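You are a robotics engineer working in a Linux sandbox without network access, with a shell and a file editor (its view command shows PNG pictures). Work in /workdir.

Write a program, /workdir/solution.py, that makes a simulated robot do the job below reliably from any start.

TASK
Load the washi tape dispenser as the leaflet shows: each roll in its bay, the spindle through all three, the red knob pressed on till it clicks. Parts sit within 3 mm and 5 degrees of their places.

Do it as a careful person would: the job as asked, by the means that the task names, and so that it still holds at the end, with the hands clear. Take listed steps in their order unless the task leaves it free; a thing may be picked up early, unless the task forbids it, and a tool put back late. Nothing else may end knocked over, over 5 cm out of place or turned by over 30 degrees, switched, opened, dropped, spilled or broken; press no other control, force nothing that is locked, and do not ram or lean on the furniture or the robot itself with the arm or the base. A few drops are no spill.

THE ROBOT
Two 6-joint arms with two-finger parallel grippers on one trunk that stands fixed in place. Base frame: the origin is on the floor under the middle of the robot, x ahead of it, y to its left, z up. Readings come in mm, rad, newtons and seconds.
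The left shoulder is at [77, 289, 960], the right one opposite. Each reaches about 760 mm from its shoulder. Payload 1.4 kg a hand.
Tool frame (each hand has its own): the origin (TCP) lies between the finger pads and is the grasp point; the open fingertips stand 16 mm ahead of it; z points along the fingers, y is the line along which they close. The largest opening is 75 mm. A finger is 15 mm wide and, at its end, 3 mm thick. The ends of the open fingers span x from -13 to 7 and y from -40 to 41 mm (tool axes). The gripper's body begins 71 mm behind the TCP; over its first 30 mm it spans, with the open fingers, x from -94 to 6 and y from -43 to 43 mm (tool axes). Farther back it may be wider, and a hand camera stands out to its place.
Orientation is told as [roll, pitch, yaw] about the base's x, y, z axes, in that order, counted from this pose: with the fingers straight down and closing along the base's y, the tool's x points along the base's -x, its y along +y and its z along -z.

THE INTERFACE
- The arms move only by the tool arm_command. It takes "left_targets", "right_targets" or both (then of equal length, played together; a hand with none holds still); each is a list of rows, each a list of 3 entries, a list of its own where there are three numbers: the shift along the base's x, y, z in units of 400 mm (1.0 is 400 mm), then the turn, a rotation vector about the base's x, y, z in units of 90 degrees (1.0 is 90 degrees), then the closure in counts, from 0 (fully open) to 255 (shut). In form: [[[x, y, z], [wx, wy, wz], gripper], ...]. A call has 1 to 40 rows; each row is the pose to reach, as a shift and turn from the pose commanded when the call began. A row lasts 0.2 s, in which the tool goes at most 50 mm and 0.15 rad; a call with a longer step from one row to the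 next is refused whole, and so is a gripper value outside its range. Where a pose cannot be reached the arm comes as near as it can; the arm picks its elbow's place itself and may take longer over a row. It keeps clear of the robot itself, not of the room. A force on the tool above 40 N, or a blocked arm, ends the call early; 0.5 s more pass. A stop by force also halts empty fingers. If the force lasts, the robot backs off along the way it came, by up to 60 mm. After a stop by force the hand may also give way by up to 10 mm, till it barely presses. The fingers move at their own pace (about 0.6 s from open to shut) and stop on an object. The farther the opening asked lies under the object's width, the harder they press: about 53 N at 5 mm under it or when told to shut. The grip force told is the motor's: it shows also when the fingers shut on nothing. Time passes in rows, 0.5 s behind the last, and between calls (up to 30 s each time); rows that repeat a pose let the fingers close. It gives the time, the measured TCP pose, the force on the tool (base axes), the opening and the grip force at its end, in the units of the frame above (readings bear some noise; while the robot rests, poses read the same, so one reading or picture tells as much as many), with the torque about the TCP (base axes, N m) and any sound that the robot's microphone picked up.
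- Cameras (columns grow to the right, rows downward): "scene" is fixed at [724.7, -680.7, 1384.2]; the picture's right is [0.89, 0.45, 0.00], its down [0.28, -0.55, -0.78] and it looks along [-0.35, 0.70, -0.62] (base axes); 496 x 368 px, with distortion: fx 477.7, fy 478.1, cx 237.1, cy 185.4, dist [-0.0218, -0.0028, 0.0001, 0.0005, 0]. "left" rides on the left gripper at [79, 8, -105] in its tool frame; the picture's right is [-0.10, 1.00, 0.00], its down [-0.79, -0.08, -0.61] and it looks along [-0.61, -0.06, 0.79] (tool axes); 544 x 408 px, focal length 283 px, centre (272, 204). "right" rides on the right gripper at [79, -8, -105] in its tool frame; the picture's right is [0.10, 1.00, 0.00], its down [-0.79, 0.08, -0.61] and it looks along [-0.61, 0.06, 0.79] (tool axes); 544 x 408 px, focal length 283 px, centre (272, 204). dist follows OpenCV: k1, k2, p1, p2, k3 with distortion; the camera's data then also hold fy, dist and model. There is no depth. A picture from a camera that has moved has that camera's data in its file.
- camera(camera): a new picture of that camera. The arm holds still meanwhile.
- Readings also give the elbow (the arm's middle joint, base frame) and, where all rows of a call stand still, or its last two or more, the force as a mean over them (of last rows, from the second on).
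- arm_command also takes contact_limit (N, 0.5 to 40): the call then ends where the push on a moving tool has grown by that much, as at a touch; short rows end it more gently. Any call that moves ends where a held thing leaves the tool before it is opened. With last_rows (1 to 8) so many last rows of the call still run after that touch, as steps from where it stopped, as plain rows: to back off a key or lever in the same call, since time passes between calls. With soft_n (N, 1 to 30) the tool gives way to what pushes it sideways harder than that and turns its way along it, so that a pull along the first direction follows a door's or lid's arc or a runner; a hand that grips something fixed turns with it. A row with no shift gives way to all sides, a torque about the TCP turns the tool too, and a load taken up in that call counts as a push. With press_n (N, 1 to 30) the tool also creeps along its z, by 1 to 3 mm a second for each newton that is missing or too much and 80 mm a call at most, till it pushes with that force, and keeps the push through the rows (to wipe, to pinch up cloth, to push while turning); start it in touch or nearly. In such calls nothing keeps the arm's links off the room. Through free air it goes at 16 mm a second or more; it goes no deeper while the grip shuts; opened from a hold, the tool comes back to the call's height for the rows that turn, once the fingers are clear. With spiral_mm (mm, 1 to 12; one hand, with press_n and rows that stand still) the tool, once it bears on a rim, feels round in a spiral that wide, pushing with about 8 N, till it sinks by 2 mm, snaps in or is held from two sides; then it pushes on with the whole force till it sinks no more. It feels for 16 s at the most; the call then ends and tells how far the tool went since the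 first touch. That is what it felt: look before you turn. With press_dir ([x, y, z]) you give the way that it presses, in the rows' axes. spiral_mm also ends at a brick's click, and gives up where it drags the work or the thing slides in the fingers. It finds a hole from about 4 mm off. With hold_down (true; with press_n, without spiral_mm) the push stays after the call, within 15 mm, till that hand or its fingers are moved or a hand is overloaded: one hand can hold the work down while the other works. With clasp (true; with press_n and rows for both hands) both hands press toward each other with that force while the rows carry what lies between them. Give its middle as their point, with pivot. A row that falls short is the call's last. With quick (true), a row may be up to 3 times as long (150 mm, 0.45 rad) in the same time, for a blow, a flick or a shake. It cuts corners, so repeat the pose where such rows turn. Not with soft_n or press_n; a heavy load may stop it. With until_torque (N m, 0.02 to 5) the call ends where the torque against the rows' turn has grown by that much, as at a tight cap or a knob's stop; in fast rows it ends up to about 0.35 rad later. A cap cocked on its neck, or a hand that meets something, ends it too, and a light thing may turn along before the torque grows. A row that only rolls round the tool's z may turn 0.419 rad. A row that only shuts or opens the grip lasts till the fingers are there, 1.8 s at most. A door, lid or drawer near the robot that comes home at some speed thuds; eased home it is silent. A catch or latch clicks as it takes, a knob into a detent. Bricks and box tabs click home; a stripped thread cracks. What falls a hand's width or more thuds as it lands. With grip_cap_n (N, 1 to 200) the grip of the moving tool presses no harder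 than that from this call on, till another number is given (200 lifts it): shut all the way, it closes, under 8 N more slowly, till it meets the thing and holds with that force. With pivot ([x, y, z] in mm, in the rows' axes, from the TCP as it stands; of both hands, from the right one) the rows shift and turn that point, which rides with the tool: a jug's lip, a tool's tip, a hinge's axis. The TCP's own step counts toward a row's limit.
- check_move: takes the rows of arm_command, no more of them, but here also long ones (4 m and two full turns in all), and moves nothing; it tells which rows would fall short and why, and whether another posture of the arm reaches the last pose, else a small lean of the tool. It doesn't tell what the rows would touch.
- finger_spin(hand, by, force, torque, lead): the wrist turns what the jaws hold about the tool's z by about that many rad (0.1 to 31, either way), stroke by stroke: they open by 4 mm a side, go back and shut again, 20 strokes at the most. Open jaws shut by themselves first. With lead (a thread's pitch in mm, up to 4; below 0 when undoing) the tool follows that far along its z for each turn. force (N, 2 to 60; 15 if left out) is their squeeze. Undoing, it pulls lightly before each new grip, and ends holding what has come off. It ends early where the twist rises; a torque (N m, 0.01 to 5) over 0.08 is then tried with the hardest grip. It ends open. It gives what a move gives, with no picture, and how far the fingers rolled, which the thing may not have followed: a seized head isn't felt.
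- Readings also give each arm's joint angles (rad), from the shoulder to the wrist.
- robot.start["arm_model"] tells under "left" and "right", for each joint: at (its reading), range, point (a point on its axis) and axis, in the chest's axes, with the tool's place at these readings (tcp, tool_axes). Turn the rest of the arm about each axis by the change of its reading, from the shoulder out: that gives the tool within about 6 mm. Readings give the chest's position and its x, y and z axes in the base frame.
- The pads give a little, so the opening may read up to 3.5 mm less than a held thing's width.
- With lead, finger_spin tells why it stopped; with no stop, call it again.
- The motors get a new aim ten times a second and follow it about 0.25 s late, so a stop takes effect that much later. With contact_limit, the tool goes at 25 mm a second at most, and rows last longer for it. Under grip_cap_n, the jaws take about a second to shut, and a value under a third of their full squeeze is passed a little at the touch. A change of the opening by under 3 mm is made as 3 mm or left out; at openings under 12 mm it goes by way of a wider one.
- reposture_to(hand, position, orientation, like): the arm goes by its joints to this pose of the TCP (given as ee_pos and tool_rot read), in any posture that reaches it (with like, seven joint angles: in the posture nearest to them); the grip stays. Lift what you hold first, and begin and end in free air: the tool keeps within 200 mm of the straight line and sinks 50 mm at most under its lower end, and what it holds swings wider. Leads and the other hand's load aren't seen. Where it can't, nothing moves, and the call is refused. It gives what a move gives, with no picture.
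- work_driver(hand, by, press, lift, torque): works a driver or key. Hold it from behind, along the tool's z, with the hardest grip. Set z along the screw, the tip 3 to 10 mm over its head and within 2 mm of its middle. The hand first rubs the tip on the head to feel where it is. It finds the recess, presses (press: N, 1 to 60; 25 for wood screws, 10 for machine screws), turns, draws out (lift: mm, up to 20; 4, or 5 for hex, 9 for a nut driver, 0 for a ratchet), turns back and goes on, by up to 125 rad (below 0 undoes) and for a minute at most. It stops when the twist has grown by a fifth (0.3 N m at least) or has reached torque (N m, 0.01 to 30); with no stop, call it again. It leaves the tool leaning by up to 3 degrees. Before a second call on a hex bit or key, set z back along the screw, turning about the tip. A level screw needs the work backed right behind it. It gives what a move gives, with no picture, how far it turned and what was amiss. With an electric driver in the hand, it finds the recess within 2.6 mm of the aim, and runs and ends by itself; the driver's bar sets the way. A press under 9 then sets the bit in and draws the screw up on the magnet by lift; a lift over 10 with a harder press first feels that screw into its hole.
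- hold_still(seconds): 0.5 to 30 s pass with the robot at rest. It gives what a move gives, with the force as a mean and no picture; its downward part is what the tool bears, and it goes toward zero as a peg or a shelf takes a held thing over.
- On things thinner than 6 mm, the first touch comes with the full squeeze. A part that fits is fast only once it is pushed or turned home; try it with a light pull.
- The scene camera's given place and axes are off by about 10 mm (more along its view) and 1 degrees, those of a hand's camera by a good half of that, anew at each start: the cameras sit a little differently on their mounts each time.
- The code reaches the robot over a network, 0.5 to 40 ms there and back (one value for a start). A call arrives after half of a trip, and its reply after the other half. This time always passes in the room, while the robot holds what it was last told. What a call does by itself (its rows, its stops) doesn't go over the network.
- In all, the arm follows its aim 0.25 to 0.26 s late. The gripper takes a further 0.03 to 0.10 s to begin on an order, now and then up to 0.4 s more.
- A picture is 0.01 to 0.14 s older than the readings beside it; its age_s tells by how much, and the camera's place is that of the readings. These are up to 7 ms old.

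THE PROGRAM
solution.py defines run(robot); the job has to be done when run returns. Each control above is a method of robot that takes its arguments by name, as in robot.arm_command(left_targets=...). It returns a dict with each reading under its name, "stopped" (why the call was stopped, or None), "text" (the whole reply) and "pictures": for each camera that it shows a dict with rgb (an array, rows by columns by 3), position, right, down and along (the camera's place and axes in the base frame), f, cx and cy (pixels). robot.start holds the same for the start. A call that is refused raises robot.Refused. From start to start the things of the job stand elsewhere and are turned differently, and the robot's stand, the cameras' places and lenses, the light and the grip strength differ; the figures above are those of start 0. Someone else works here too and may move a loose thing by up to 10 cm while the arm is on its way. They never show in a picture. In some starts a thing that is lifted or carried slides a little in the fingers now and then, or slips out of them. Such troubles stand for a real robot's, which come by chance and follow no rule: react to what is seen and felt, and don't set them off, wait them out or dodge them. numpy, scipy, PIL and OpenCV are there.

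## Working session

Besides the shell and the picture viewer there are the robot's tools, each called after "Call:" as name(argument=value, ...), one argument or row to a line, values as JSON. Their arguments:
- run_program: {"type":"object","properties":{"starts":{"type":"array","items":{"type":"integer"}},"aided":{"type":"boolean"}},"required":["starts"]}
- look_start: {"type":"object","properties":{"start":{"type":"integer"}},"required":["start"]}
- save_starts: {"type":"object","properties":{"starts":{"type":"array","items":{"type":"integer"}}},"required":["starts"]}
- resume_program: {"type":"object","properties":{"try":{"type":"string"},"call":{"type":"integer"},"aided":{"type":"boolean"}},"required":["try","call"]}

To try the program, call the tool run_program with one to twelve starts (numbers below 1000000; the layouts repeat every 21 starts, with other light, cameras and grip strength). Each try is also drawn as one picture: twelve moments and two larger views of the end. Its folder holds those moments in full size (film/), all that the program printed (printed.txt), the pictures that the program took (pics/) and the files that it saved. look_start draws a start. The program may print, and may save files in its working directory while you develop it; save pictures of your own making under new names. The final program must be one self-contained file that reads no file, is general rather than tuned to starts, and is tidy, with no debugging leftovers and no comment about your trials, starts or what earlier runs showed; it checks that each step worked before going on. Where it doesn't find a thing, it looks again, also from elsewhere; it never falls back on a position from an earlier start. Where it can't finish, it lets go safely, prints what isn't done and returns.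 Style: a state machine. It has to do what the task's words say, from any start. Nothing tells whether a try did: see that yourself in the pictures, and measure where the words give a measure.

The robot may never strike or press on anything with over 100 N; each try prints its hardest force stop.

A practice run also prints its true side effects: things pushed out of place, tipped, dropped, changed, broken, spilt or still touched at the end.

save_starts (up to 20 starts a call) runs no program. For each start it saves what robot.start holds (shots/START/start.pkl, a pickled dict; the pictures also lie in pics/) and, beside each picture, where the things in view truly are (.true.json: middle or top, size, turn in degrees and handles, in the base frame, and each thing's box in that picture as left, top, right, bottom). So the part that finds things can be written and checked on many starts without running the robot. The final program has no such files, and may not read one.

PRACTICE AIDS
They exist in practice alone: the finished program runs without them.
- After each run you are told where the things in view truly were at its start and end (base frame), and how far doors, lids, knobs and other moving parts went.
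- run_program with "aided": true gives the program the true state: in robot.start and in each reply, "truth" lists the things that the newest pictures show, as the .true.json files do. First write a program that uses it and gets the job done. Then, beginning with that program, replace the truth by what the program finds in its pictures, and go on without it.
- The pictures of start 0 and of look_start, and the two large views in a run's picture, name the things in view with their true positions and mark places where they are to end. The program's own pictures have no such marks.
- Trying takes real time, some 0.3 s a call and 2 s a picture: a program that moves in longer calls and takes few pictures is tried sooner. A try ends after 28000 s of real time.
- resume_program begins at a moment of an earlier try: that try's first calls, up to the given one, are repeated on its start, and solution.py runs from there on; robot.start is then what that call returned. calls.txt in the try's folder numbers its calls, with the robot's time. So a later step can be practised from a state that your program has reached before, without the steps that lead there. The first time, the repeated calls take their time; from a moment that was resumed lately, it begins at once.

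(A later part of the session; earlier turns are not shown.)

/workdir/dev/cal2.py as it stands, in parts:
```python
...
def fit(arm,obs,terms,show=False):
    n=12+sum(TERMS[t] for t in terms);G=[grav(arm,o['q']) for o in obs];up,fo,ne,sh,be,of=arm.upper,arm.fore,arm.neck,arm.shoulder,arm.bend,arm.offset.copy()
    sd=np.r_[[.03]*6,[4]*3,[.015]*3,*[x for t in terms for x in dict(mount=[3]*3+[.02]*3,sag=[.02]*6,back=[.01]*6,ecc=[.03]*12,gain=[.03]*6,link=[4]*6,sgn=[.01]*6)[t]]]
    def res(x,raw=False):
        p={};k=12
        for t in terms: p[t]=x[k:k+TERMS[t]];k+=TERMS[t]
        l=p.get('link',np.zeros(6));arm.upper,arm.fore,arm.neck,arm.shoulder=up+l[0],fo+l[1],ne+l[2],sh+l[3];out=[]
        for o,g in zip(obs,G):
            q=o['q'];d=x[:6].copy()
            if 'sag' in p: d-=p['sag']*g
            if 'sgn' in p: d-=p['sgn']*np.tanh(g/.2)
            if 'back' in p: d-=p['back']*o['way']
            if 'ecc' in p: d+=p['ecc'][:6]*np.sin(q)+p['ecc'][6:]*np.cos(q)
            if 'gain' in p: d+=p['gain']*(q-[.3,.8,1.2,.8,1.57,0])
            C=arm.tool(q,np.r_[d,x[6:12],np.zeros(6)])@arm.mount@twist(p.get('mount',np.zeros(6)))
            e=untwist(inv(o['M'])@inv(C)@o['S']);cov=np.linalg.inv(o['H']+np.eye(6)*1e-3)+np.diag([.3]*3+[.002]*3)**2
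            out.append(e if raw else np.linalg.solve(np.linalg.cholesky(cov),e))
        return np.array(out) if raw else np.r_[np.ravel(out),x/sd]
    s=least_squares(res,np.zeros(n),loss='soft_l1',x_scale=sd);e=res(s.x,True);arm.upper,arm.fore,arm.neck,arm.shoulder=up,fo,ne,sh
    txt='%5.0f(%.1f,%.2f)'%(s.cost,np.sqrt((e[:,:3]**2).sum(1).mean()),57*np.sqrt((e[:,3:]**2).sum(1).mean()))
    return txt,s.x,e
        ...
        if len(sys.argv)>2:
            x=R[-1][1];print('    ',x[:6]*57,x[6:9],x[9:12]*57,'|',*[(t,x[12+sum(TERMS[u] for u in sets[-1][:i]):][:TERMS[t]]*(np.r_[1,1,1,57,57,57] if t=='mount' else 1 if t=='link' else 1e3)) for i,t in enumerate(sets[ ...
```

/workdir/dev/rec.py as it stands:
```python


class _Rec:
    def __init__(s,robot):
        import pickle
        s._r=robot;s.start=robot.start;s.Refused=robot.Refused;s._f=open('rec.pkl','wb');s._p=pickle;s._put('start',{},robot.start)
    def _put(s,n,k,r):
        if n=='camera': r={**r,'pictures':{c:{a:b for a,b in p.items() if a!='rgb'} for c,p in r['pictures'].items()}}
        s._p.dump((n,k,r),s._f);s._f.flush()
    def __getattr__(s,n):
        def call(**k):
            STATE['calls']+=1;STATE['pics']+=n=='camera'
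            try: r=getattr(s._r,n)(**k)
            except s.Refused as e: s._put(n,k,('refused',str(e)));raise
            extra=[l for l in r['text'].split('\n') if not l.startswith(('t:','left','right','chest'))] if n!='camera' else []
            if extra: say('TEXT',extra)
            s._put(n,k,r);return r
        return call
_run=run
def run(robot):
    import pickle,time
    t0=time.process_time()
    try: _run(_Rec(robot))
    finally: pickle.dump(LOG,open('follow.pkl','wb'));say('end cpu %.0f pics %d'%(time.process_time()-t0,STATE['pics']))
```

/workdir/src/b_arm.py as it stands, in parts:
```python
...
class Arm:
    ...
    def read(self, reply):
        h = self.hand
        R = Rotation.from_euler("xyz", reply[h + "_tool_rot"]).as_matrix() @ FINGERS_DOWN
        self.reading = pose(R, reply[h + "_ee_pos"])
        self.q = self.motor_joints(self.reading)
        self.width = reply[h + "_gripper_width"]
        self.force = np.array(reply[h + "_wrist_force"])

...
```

```bash
cd /workdir/dev; export OMP_NUM_THREADS=1 OPENBLAS_NUM_THREADS=1; python - <<'E'
s=open('cal2.py').read()
s=s.replace("sgn=6)","sgn=6,tip=6,wide=3,big=6)").replace("sgn=[.01]*6)","sgn=[.01]*6,tip=[15]*3+[.05]*3,wide=[20]*3,big=[15]*6)")
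s=s.replace("np.r_[d,x[6:12],np.zeros(6)]","np.r_[d,x[6:9]+p.get('wide',0),x[9:12],p.get('tip',np.zeros(6))]").replace("l=p.get('link',np.zeros(6))","l=p.get('link',p.get('big',np.zeros(6)))").replace("if t=='mount' else 1 if t=='link'","if t in('mount','tip') else 1 if t in('link','wide','big')")
open('cal2.py','w').write(s)
E
python cal2.py "[['mount','sag','back','wide']]" 1 > o1 & python cal2.py "[['mount','sag','back','big'],['sag','back','tip']]" 1 > o2; wait; cat o1 o2 | sed 's/array//g; s/  */ /g'
```

```text
[['mount', 'sag', 'back', 'wide']]
011_start18 l 89(3.0,0.89)
 [ 0.14 0.56 -0.08 2.07 0.01 -0.1 ] [0.44 0.08 0.22] [-0.17 -0.94 -0.17] | ('mount', ([-0.7 , 1.18, -0.75, -0.11, -0.04, 0.3 ])) ('sag', ([ 0. , 0.51, 0.66, 4.32, 1.73, -3.96])) ('back', ([ 0.73, -0.4 , -0.63, -0.26, 1.18, 1.18])) ('wide', ([12.9 , 1.86, 5.68]))
011_start18 r 31(1.7,0.56)
 [ 0.38 0.28 -0.08 -2.23 2.87 4.91] [-0.32 0.09 0.25] [-0.08 -0.79 -0.01] | ('mount', ([ 1.03, 1.77, -0.14, 0.02, -0.19, 0.38])) ('sag', ([-0. , 0.55, 0.66, 4.09, 12.4 , 12.42])) ('back', ([ 1.38, 0.39, 0.28, -0.02, 1.42, -0.28])) ('wide', ([-8.56, 2.2 , 6.59]))
011_start9 l 39(1.1,0.35)
 [ 0.33 0.26 -0.06 -0.72 2.25 -2.62] [-0.02 -0.23 0.21] [ 0.21 -0.9 0. ] | ('mount', ([ 0.71, -0.24, -1.82, -0.07, -0.25, 0.32])) ('sag', ([ 0. , 0.63, 0.21, 3.94, 8.48, -2.08])) ('back', ([ 2. , 0.15, -0.1 , 0.32, 0.31, 0.95])) ('wide', ([-0.47, -5.95, 5.4 ]))
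011_start9 r 45(1.0,0.27)
 [ 0.31 0.57 -0.15 3.83 0.87 0.41] [0.52 0.02 0.18] [ 0.17 -0.76 0.2 ] | ('mount', ([-0.32, 0.09, 0.2 , 0.11, -0.08, 0.29])) ('sag', ([ 0. , 0.54, 0.05, 7.58, 14.38, 2.95])) ('back', ([ 0.99, 0.06, -0.07, -0.02, -0.02, -0.57])) ('wide', ([16.99, 0.55, 4.65]))
011_start4 l 34(1.1,0.21)
 [-0.34 -0.66 0.11 1.62 -0.62 -2.91] [ 0.29 -0.06 -0.05] [ 0.71 -0.48 0.04] | ('mount', ([ 0.61, -0.81, -1.14, -0.21, -0.07, 0.63])) ('sag', ([ 0. , 0.97, 0.43, 6.01, 12.29, -11.13])) ('back', ([ 0.28, -0.01, -0.42, 0.07, -0.75, 0.09])) ('wide', ([ 7.86, -1.5 , -1.32]))
011_start4 r 42(0.9,0.34)
 [ 0.24 -0.1 0.01 0.12 -0.39 -0.85] [ 0.15 -0.08 0.13] [-0.06 -0.6 0.12] | ('mount', ([-0.96, 1.43, -0.94, 0.21, 0.23, 0.11])) ('sag', ([ 0. , 0.8 , 0.27, 4.6 , 17.77, 11.66])) ('back', ([ 1.31, 0.23, 0.15, 0.02, -0.1 , -1.08])) ('wide', ([ 3.71, -1.93, 3.3 ]))
011_start12 l 39(1.3,0.26)
 [-0.63 -0.78 0.66 -2.34 -2.09 -0.65] [-0.26 0.11 -0. ] [ 0.49 -0.24 0.17] | ('mount', ([-0.11, 1.38, -2.21, -0.12, -0.14, 0.29])) ('sag', ([ 0. , 0.84, -0.04, 1.55, 11.33, -7.4 ])) ('back', ([ 1.03, -0.1 , -0.12, -0.45, -0.51, -1.02])) ('wide', ([-6.75, 2.74, -0.12]))
011_start12 r 37(0.8,0.33)
 [ 0.46 0.48 0.16 -0.82 1.2 -0.79] [0.07 0.06 0.3 ] [-0.11 -1.08 0.11] | ('mount', ([-0.74, 0.97, -1.07, -0.05, 0.08, -0.07])) ('sag', ([ 0. , 0.74, 0.27, 5.62, 10.3 , 5.31])) ('back', ([ 1.06, 0.32, 0.38, -0.21, 0.68, -0.19])) ('wide', ([1.64, 1.58, 8.13]))
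[['mount', 'sag', 'back', 'big'], ['sag', 'back', 'tip']]
011_start18 l 87(2.5,0.89) 92(3.0,0.90)
 [-0.28 0.29 -0.05 2.09 0.02 -0.1 ] [10.61 -1.1 3.88] [-0.08 -0.76 -0.58] | ('sag', ([-0. , 0.57, 0.64, 4.19, -0.59, -4.68])) ('back', ([ 0.73, -0.47, -0.69, -0.25, 1.18, 1.33])) ('tip', ([-0.61, -0.8 , -1.57, -0.13, -0.12, 0.29]))
011_start18 r 32(1.6,0.55) 32(1.6,0.55)
 [ 0.78 0.07 -0.04 -2.18 2.87 1.04] [-6.62 -0.74 5.74] [-0.11 -0.75 -0.4 ] | ('sag', ([ 0. , 0.65, 0.68, 3.84, 11.25, 11.93])) ('back', ([ 1.38, 0.39, 0.25, -0.02, 1.4 , -0.37])) ('tip', ([-1.42, 3.61, -1.45, -0.09, 0.03, 4.29]))
011_start9 l 35(1.1,0.32) 39(1.1,0.35)
 [ 0.72 0.13 -0.06 -0.7 2.25 -0.72] [ 1.35 -2.99 4.65] [ 0.26 -0.82 0.4 ] | ('sag', ([-0. , 0.66, 0.2 , 3.75, 6.94, -3.09])) ('back', ([ 2.02, 0.14, -0.1 , 0.35, 0.38, 1.09])) ('tip', ([ 1.1 , 1.74, -1.48, 0.02, -0.08, 2.3 ]))
011_start9 r 44(0.9,0.27) 49(1.0,0.27)
 [ 0.11 0.46 -0.15 3.84 0.87 0.18] [16.12 1.94 3.78] [ 0.11 -0.66 0.4 ] | ('sag', ([ 0. , 0.55, 0.05, 7.48, 12.46, 3.13])) ('back', ([ 1.04, 0.07, -0.08, -0.01, 0.04, -0.61])) ('tip', ([-0.02, -0.32, 0.19, -0.1 , 0.13, 0.51]))
011_start4 l 29(0.6,0.20) 34(1.1,0.21)
 [-0.44 -0.58 0.07 1.6 -0.62 -0.79] [ 7.43 -2.19 -1.14] [ 0.71 -0.48 -0.06] | ('sag', ([ -0. , 0.93, 0.44, 6.13, 12.19, -11.11])) ('back', ([ 0.29, -0.01, -0.41, 0.07, -0.73, 0.09])) ('tip', ([ 0.97, 2.18, -0.53, -0.31, -0.25, 2.65]))
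011_start4 r 40(0.8,0.31) 42(0.9,0.33)
 [-0.06 -0.19 -0.01 0.14 -0.38 -0.24] [2.17 0.23 2.69] [-0.09 -0.54 0.42] | ('sag', ([-0. , 0.83, 0.32, 4.49, 16.49, 11.21])) ('back', ([ 1.31, 0.22, 0.14, 0.01, -0.09, -1.08])) ('tip', ([-0.24, -0.89, -1.41, -0.24, 0.24, -0.66]))
011_start12 l 39(1.0,0.26) 40(1.3,0.26)
 [-0.62 -0.78 0.69 -2.31 -2.1 -0.25] [-6.45 2.65 0.02] [ 0.45 -0.28 0.18] | ('sag', ([-0. , 0.88, -0.02, 1.17, 11.22, -7.06])) ('back', ([ 1.02, -0.1 , -0.11, -0.44, -0.56, -1.04])) ('tip', ([ 0.04, -0.13, -3.09, -0.06, -0.12, 0.71]))
011_start12 r 37(0.8,0.32) 38(0.8,0.34)
 [ 0.49 0.32 0.18 -0.79 1.2 -0.24] [1.68 1.28 7.27] [-0.15 -0.99 0.08] | ('sag', ([0. , 0.79, 0.24, 5.52, 8.56, 5.21])) ('back', ([ 1.08, 0.31, 0.36, -0.23, 0.72, -0.21])) ('tip', ([-0.25, -0.98, -1.62, -0.03, -0.04, -0.65]))
```

```bash
cd /workdir && cat build.sh && wc -l src/* dev/*.py
```

```text
#!/bin/bash
# build.sh [final | extra files]
cd /workdir
if [ "$1" = final ]; then cat src/*.py | grep -v '^ *#D ' > solution.py
else (cat src/*.py | sed 's/#D //'; cat dev/dbg.py "$@" dev/rec.py) > solution.py; fi
python -m py_compile solution.py && wc -l solution.py
   106 src/a_geom.py
   200 src/b_arm.py
   166 src/c_solid.py
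   197 src/d_view.py
   118 src/e_world.py
   218 src/f_scene.py
   351 src/g_plan.py
   239 src/h_work.py
   100 src/i_job.py
    14 dev/a1.py
    30 dev/ba0.py
   104 dev/base.py
    12 dev/c1.py
    18 dev/c2.py
    19 dev/c3.py
    12 dev/c4.py
    21 dev/c5.py
    56 dev/c6.py
    13 dev/cal.py
    20 dev/cal1.py
    39 dev/cal2.py
    28 dev/dbg.py
    16 dev/ex1.py
    33 dev/ex2.py
    33 dev/ex3.py
    15 dev/f1.py
     1 dev/k.py
    14 dev/k1.py
    17 dev/keep.py
    23 dev/lay.py
   110 dev/lib.py
    42 dev/models.py
    10 dev/mont.py
    12 dev/p1.py
    21 dev/p2.py
    20 dev/p3.py
    24 dev/rec.py
     3 dev/see.py
    26 dev/show.py
    33 dev/t1.py
     3 dev/t2.py
    32 dev/tune.py
    11 dev/v1.py
    25 dev/v2.py
    28 dev/v3.py
    18 dev/v4.py
    18 dev/v5.py
     9 dev/v6.py
    14 dev/v7.py
    12 dev/v8.py
   145 dev/vis.py
  2849 total
```

```bash
cd /workdir && cat src/a_geom.py src/b_arm.py
```

```text
from dataclasses import dataclass

import cv2
import numpy as np
from scipy.sparse.csgraph import dijkstra
from scipy.spatial import ConvexHull
from scipy.spatial.distance import cdist
from scipy.spatial.transform import Rotation

DEG = np.pi / 180
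HANDS = ("left", "right")
UP = np.array([0.0, 0.0, 1.0])
FINGERS_DOWN = np.diag([-1.0, 1.0, -1.0])


# ---------------------------------------------------------------- geometry

def unit(v):
    v = np.asarray(v, float)
    return v / np.linalg.norm(v)


def wrap(angle):
    return (angle + np.pi) % (2 * np.pi) - np.pi


def rot(vector):
    return cv2.Rodrigues(np.asarray(vector, float))[0]


def rotvec(R):
    return Rotation.from_matrix(R).as_rotvec()


def about(axis, angle):
    """Rotations about axis 0, 1 or 2; the angle may be an array."""
    angle = np.asarray(angle, float)
    i, j = (axis + 1) % 3, (axis + 2) % 3
    R = np.zeros(angle.shape + (3, 3))
    R[..., axis, axis] = 1
    R[..., i, i] = R[..., j, j] = np.cos(angle)
    R[..., j, i] = np.sin(angle)
    R[..., i, j] = -R[..., j, i]
    return R


def pose(R=np.eye(3), p=(0, 0, 0)):
    R, p = np.asarray(R, float), np.asarray(p, float)
    M = np.zeros(np.broadcast_shapes(R.shape[:-2], p.shape[:-1]) + (4, 4))
    M[..., :3, :3], M[..., :3, 3], M[..., 3, 3] = R, p, 1
    return M


def shift(x, y, z):
    return pose(p=(x, y, z))


def inv(M):
    Rt = np.swapaxes(M[..., :3, :3], -1, -2)
    return pose(Rt, -(Rt @ M[..., :3, 3:])[..., 0])


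def apply(M, points):
    return np.asarray(points, float) @ np.swapaxes(M[..., :3, :3], -1, -2) + M[..., None, :3, 3]


def twist(d):
    return pose(rot(d[3:]), d[:3])


def untwist(M):
    return np.r_[M[:3, 3], rotvec(M[:3, :3])]


def gap(A, B):
    """Distance and angle between two poses."""
    d = untwist(inv(A) @ B)
    return np.linalg.norm(d[:3]), np.linalg.norm(d[3:])


def heading(M):
    return np.arctan2(M[..., 1, 0], M[..., 0, 0])


def line(A, B, step, turn=0.1):
    """Poses on the straight way from A (left out) to B."""
    w, d = rotvec(B[:3, :3] @ A[:3, :3].T), B[:3, 3] - A[:3, 3]
    n = max(1, int(np.ceil(max(np.linalg.norm(d) / step, np.linalg.norm(w) / turn))))
    return np.array([pose(rot(w * t) @ A[:3, :3], A[:3, 3] + d * t) for t in np.arange(1, n + 1) / n])


def between(at, marks, rows):
    """Rows of numbers, interpolated."""
    return np.array([np.interp(at, marks, column) for column in np.transpose(rows)]).T


def spun(M, y):
    """The pose turned about its x till its y lies as near as it can to this direction."""
    z = unit(np.cross(M[:3, 0], y))
    return pose(np.c_[M[:3, 0], np.cross(z, M[:3, 0]), z], M[:3, 3])


def hand_turn(azimuth, tilt, roll=0.0):
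    """Tool rotation whose camera faces `azimuth`. A positive tilt lowers the camera's side of the
    hand, a negative one the far side; roll leans the hand about the level line along `azimuth`."""
    return about(2, azimuth) @ about(0, roll) @ about(1, -np.asarray(tilt, float)) @ FINGERS_DOWN


# ---------------------------------------------------------------- arms

ROW = 0.2                                   # seconds


def closure_for(width):
    return int(round(255 * (1 - np.clip(width, 0, 75) / 75)))


class Stopped(Exception):
    """A move ended early."""


class Arm:
    """Kinematics of one arm, its estimated errors and what its joints' friction has shown."""

    JOINTS = [0, 1, 3, 4, 5, 6]
    FRICTION = np.array([3.5, 12.5, 10.5, 10, 6, 5]) * 1e-3     # half the dead band, rad
    STIFFNESS = np.array([80, 80, 80, 10, 10, 10]) * 1e3        # N mm/rad
    WORKSPACE = shift(500, 0, 750)

    def __init__(self, start, hand):
        model = start["arm_model"][hand]
        self.hand, self.side = hand, 1 if hand == "left" else -1
        chest = pose(np.array(start["chest axes"]).T, start["chest position"])
        point = apply(chest, np.array(model["point"])[self.JOINTS])
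        tcp = apply(chest, [model["tcp"]])[0]
        self.limits = np.array(model["range"])[self.JOINTS]
        at = np.array(model["at"])[self.JOINTS]
        self.base = np.r_[point[0, :2], point[1, 2]]
        plane = (point - self.base) @ about(2, -self.side * at[0])
        self.shoulder = plane[1, 0]
        self.upper = np.linalg.norm(plane[2] - plane[1])
        fore = (plane[3] - plane[2]) @ about(1, at[1] + at[2])
        self.fore, self.bend = np.hypot(fore[0], fore[2]), np.arctan2(fore[0], fore[2])
        along = about(1, at[1:4].sum() - np.pi)[:, 2]
        self.neck = (plane[3] - plane[4]) @ along
        wrist = point[3] - about(2, -self.side * at[0]) @ along * self.neck
        self.offset = np.array(model["tool_axes"]) @ chest[:3, :3].T @ (tcp - wrist)

        self.error = np.zeros(18)                           # joint zeros, base, tool
        self.friction, self.bias = self.FRICTION, np.zeros(6)   # half width and middle of the dead band
        self.push, self.push_point = np.zeros(3), np.zeros(3)   # force in the base's axes, at a point of the tool
        self.closure = 0
        self.read(start)
        self.aim = self.q.copy()
        self.mount = self.given_mount = inv(self.reading) @ picture_pose(start["pictures"][hand])

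    def read(self, reply):
        h = self.hand
        R = Rotation.from_euler("xyz", reply[h + "_tool_rot"]).as_matrix() @ FINGERS_DOWN
        self.reading = pose(R, reply[h + "_ee_pos"])
        self.q = self.motor_joints(self.reading)
        self.width = reply[h + "_gripper_width"]
        self.force = np.array(reply[h + "_wrist_force"])

    def links(self, q):
        """Elbow, end of the forearm, wrist and tool pose at these joint angles."""
        q = np.asarray(q)
        yaw, pitch = about(2, -self.side * q[..., 0]), q[..., 1:4].sum(-1) - np.pi

        def leaning(angle):
            return (yaw @ about(1, angle))[..., 2]
        elbow = self.base + yaw[..., 0] * self.shoulder + leaning(q[..., 1]) * self.upper
        end = elbow + leaning(q[..., 1] + q[..., 2] + self.bend) * self.fore
        wrist = end - leaning(pitch) * self.neck
        R = (yaw @ about(1, pitch) @ about(0, self.side * (q[..., 4] - np.pi / 2))
             @ about(2, self.side * q[..., 5]) @ FINGERS_DOWN)
        return elbow, end, wrist, pose(R, wrist + R @ self.offset)

    def motor_pose(self, q):
        return self.links(q)[3]

    def motor_joints(self, M):
        """Joint angles for tool poses as the motors tell them; beyond reach the elbow is out of range."""
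        wrist = M[..., :3, 3] - M[..., :3, :3] @ self.offset - self.base
        yaw = np.arctan2(wrist[..., 1], wrist[..., 0])
        R = about(2, -yaw) @ M[..., :3, :3] @ FINGERS_DOWN
        pitch = np.arctan2(R[..., 0, 2], R[..., 2, 2])
        x = np.hypot(wrist[..., 0], wrist[..., 1]) - self.shoulder + self.neck * np.sin(pitch)
        z = wrist[..., 2] + self.neck * np.cos(pitch)
        c = (x * x + z * z - self.upper ** 2 - self.fore ** 2) / (2 * self.upper * self.fore)
        knee = np.arccos(np.clip(c, -1, 1))
        q2 = np.arctan2(x, z) - np.arctan2(self.fore * np.sin(knee), self.upper + self.fore * np.cos(knee))
        q3 = knee - self.bend - np.maximum(c - 1, 0)
        q5 = np.pi / 2 - self.side * np.arcsin(np.clip(R[..., 1, 2], -1, 1))
        q6 = self.side * np.arctan2(R[..., 1, 0], R[..., 1, 1])
        return np.stack([-self.side * yaw, q2, q3, wrap(pitch + np.pi - q2 - q3), q5, q6], -1)

    def frames(self, error):
        return self.WORKSPACE @ twist(error[6:12]) @ inv(self.WORKSPACE), twist(error[12:])

    def tool(self, q=None, error=None):
        """Where the hand truly is at these motor angles."""
        error = self.error if error is None else error
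        base, tip = self.frames(error)
        return base @ self.motor_pose((self.q if q is None else q) + error[:6]) @ tip

    def joints(self, M):
        base, tip = self.frames(self.error)
        return self.motor_joints(inv(base) @ M @ inv(tip)) - self.error[:6]

    def room(self, q):
        """How far the joints keep from their limits and from the outstretched arm, in rad."""
        low = np.maximum(self.limits[:, 0], [-9, -9, 0.55, -9, 0.3, -9])
        high = np.minimum(self.limits[:, 1], [9, 9, 9, 9, np.pi - 0.3, 9])
        return np.minimum(q - low, high - q).min(-1)

    def jacobian(self, q):
        M = self.motor_pose(q)
        moved = self.motor_pose(q + 1e-5 * np.eye(6))
        return np.c_[moved[:, :3, 3] - M[:3, 3], rotvec(moved[:, :3, :3] @ M[:3, :3].T)].T / 1e-5

    def strain(self, q, push):
        """How far the commands have to lead the joints for the hand to push with this force."""
        if not push.any():
            return np.zeros(6)
        torque = np.cross(self.motor_pose(q)[:3, :3] @ self.push_point, push)
        return np.r_[push, torque] @ self.jacobian(q) / self.STIFFNESS

    def timed(self, path):
        """The path from the present posture on, and the length up to each of its points in mm."""
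        path = np.vstack([self.q, path])
        steps = np.maximum(np.linalg.norm(np.diff(self.motor_pose(path)[:, :3, 3], axis=0), axis=1),
                           170 * np.abs(np.diff(path, axis=0)).max(1))
        return path, np.r_[0, np.cumsum(steps + 1e-6)]

    def aims(self, path, push):
        """Commands that make the joints follow the path. Each leads its joint by the dead band, and the
        last lies in the middle of the band, where the joint stops creeping. Also tells how each last moved."""
        at, way, out = self.q, np.zeros(6), []
        for q, force in zip(path, np.linspace(self.push, push, len(path) + 1)[1:]):
            moves = np.abs(q - at) > 5e-4
            way, at = np.where(moves, np.sign(q - at), way), np.where(moves, q, at)
            rest = at + self.bias + self.strain(at, force)
            out.append(rest + way * self.friction)
        self.push = push
        return out + [out[-1]] * 2 + [rest], way

    def learn(self, goal, way, far):
        """Note how far behind their goal the joints came to rest."""
        miss = (goal - self.q).clip(-0.02, 0.02) * np.abs(way)
        self.bias = self.bias + miss * 0.3
        self.friction = (self.friction + way * miss * (0.1 if far else 0.2)).clip(0.5 * self.FRICTION, 1.6 * self.FRICTION)


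class Body:
    """Moves the arms by their joints."""

    def __init__(self, robot):
        self.robot = robot
        self.arms = self.left, self.right = [Arm(robot.start, h) for h in HANDS]
        self.heard = ""

    def other(self, arm):
        return self.right if arm is self.left else self.left

    def send(self, aims, **options):
        """Play joint commands, given for one arm or both."""
        aims = {arm: np.array([arm.aim, *a]) for arm, a in aims.items()}
        steps = np.max([[max(d / 45, w / 0.135) for d, w in map(gap, M[:-1], M[1:])]
                        for M in (arm.motor_pose(a) for arm, a in aims.items())], 0)
        times = np.concatenate([i + np.arange(1, n + 1) / n for i, n in enumerate(steps.astype(int) + 1)])
        for first in range(0, len(times), 40):
            rows, ends = {}, {}
            for arm, a in aims.items():
                q = between(times[first:first + 40], np.arange(len(a)), a)
                M, now = arm.motor_pose(q), arm.motor_pose(arm.aim)
                shifts, turns = (M[:, :3, 3] - now[:3, 3]) / 400, rotvec(M[:, :3, :3] @ now[:3, :3].T) / (np.pi / 2)
                rows[arm.hand + "_targets"] = [[s, w, arm.closure] for s, w in zip(shifts.tolist(), turns.tolist())]
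                ends[arm] = q[-1]
            reply = self.robot.arm_command(**rows, **options)
            self.heard += reply["text"]
            for arm in self.arms:
                arm.read(reply)
            for arm, q in ends.items():
                arm.aim = arm.q if reply["stopped"] else q
            if reply["stopped"]:
                raise Stopped(reply["stopped"])

    def follow(self, paths, speed, pushes=None, rows=1, free=True):
        """Take one arm or both along paths of joint angles, at this mean speed in mm/s. The force
        that a hand pushes with changes evenly to its new value. Only free moves are learnt from."""
        timed = {arm: arm.timed(path) for arm, path in paths.items()}
        rows = max(rows, int(max(length[-1] for _, length in timed.values()) / speed / ROW) + 1)
        t = np.arange(1, rows + 1) / rows
        share = t - 0.1 * np.sin(2 * np.pi * t)
        plans = {arm: arm.aims(between(share * length[-1], length, path), (pushes or {}).get(arm, arm.push))
                 for arm, (path, length) in timed.items()}
        self.send({arm: aims for arm, (aims, _) in plans.items()})
        for arm, (path, length) in timed.items():
            #D LOG.append(('follow',arm.hand,path[0],path[-1],arm.q,plans[arm][1],arm.bias.copy(),arm.friction.copy(),length[-1],speed,free,arm.push))
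            if free:
                arm.learn(path[-1], plans[arm][1], length[-1] > 15)

    def set_fingers(self, arm, width, **options):
        arm.closure = closure_for(width)
        self.send({arm: [arm.aim] * 2}, **options)
```

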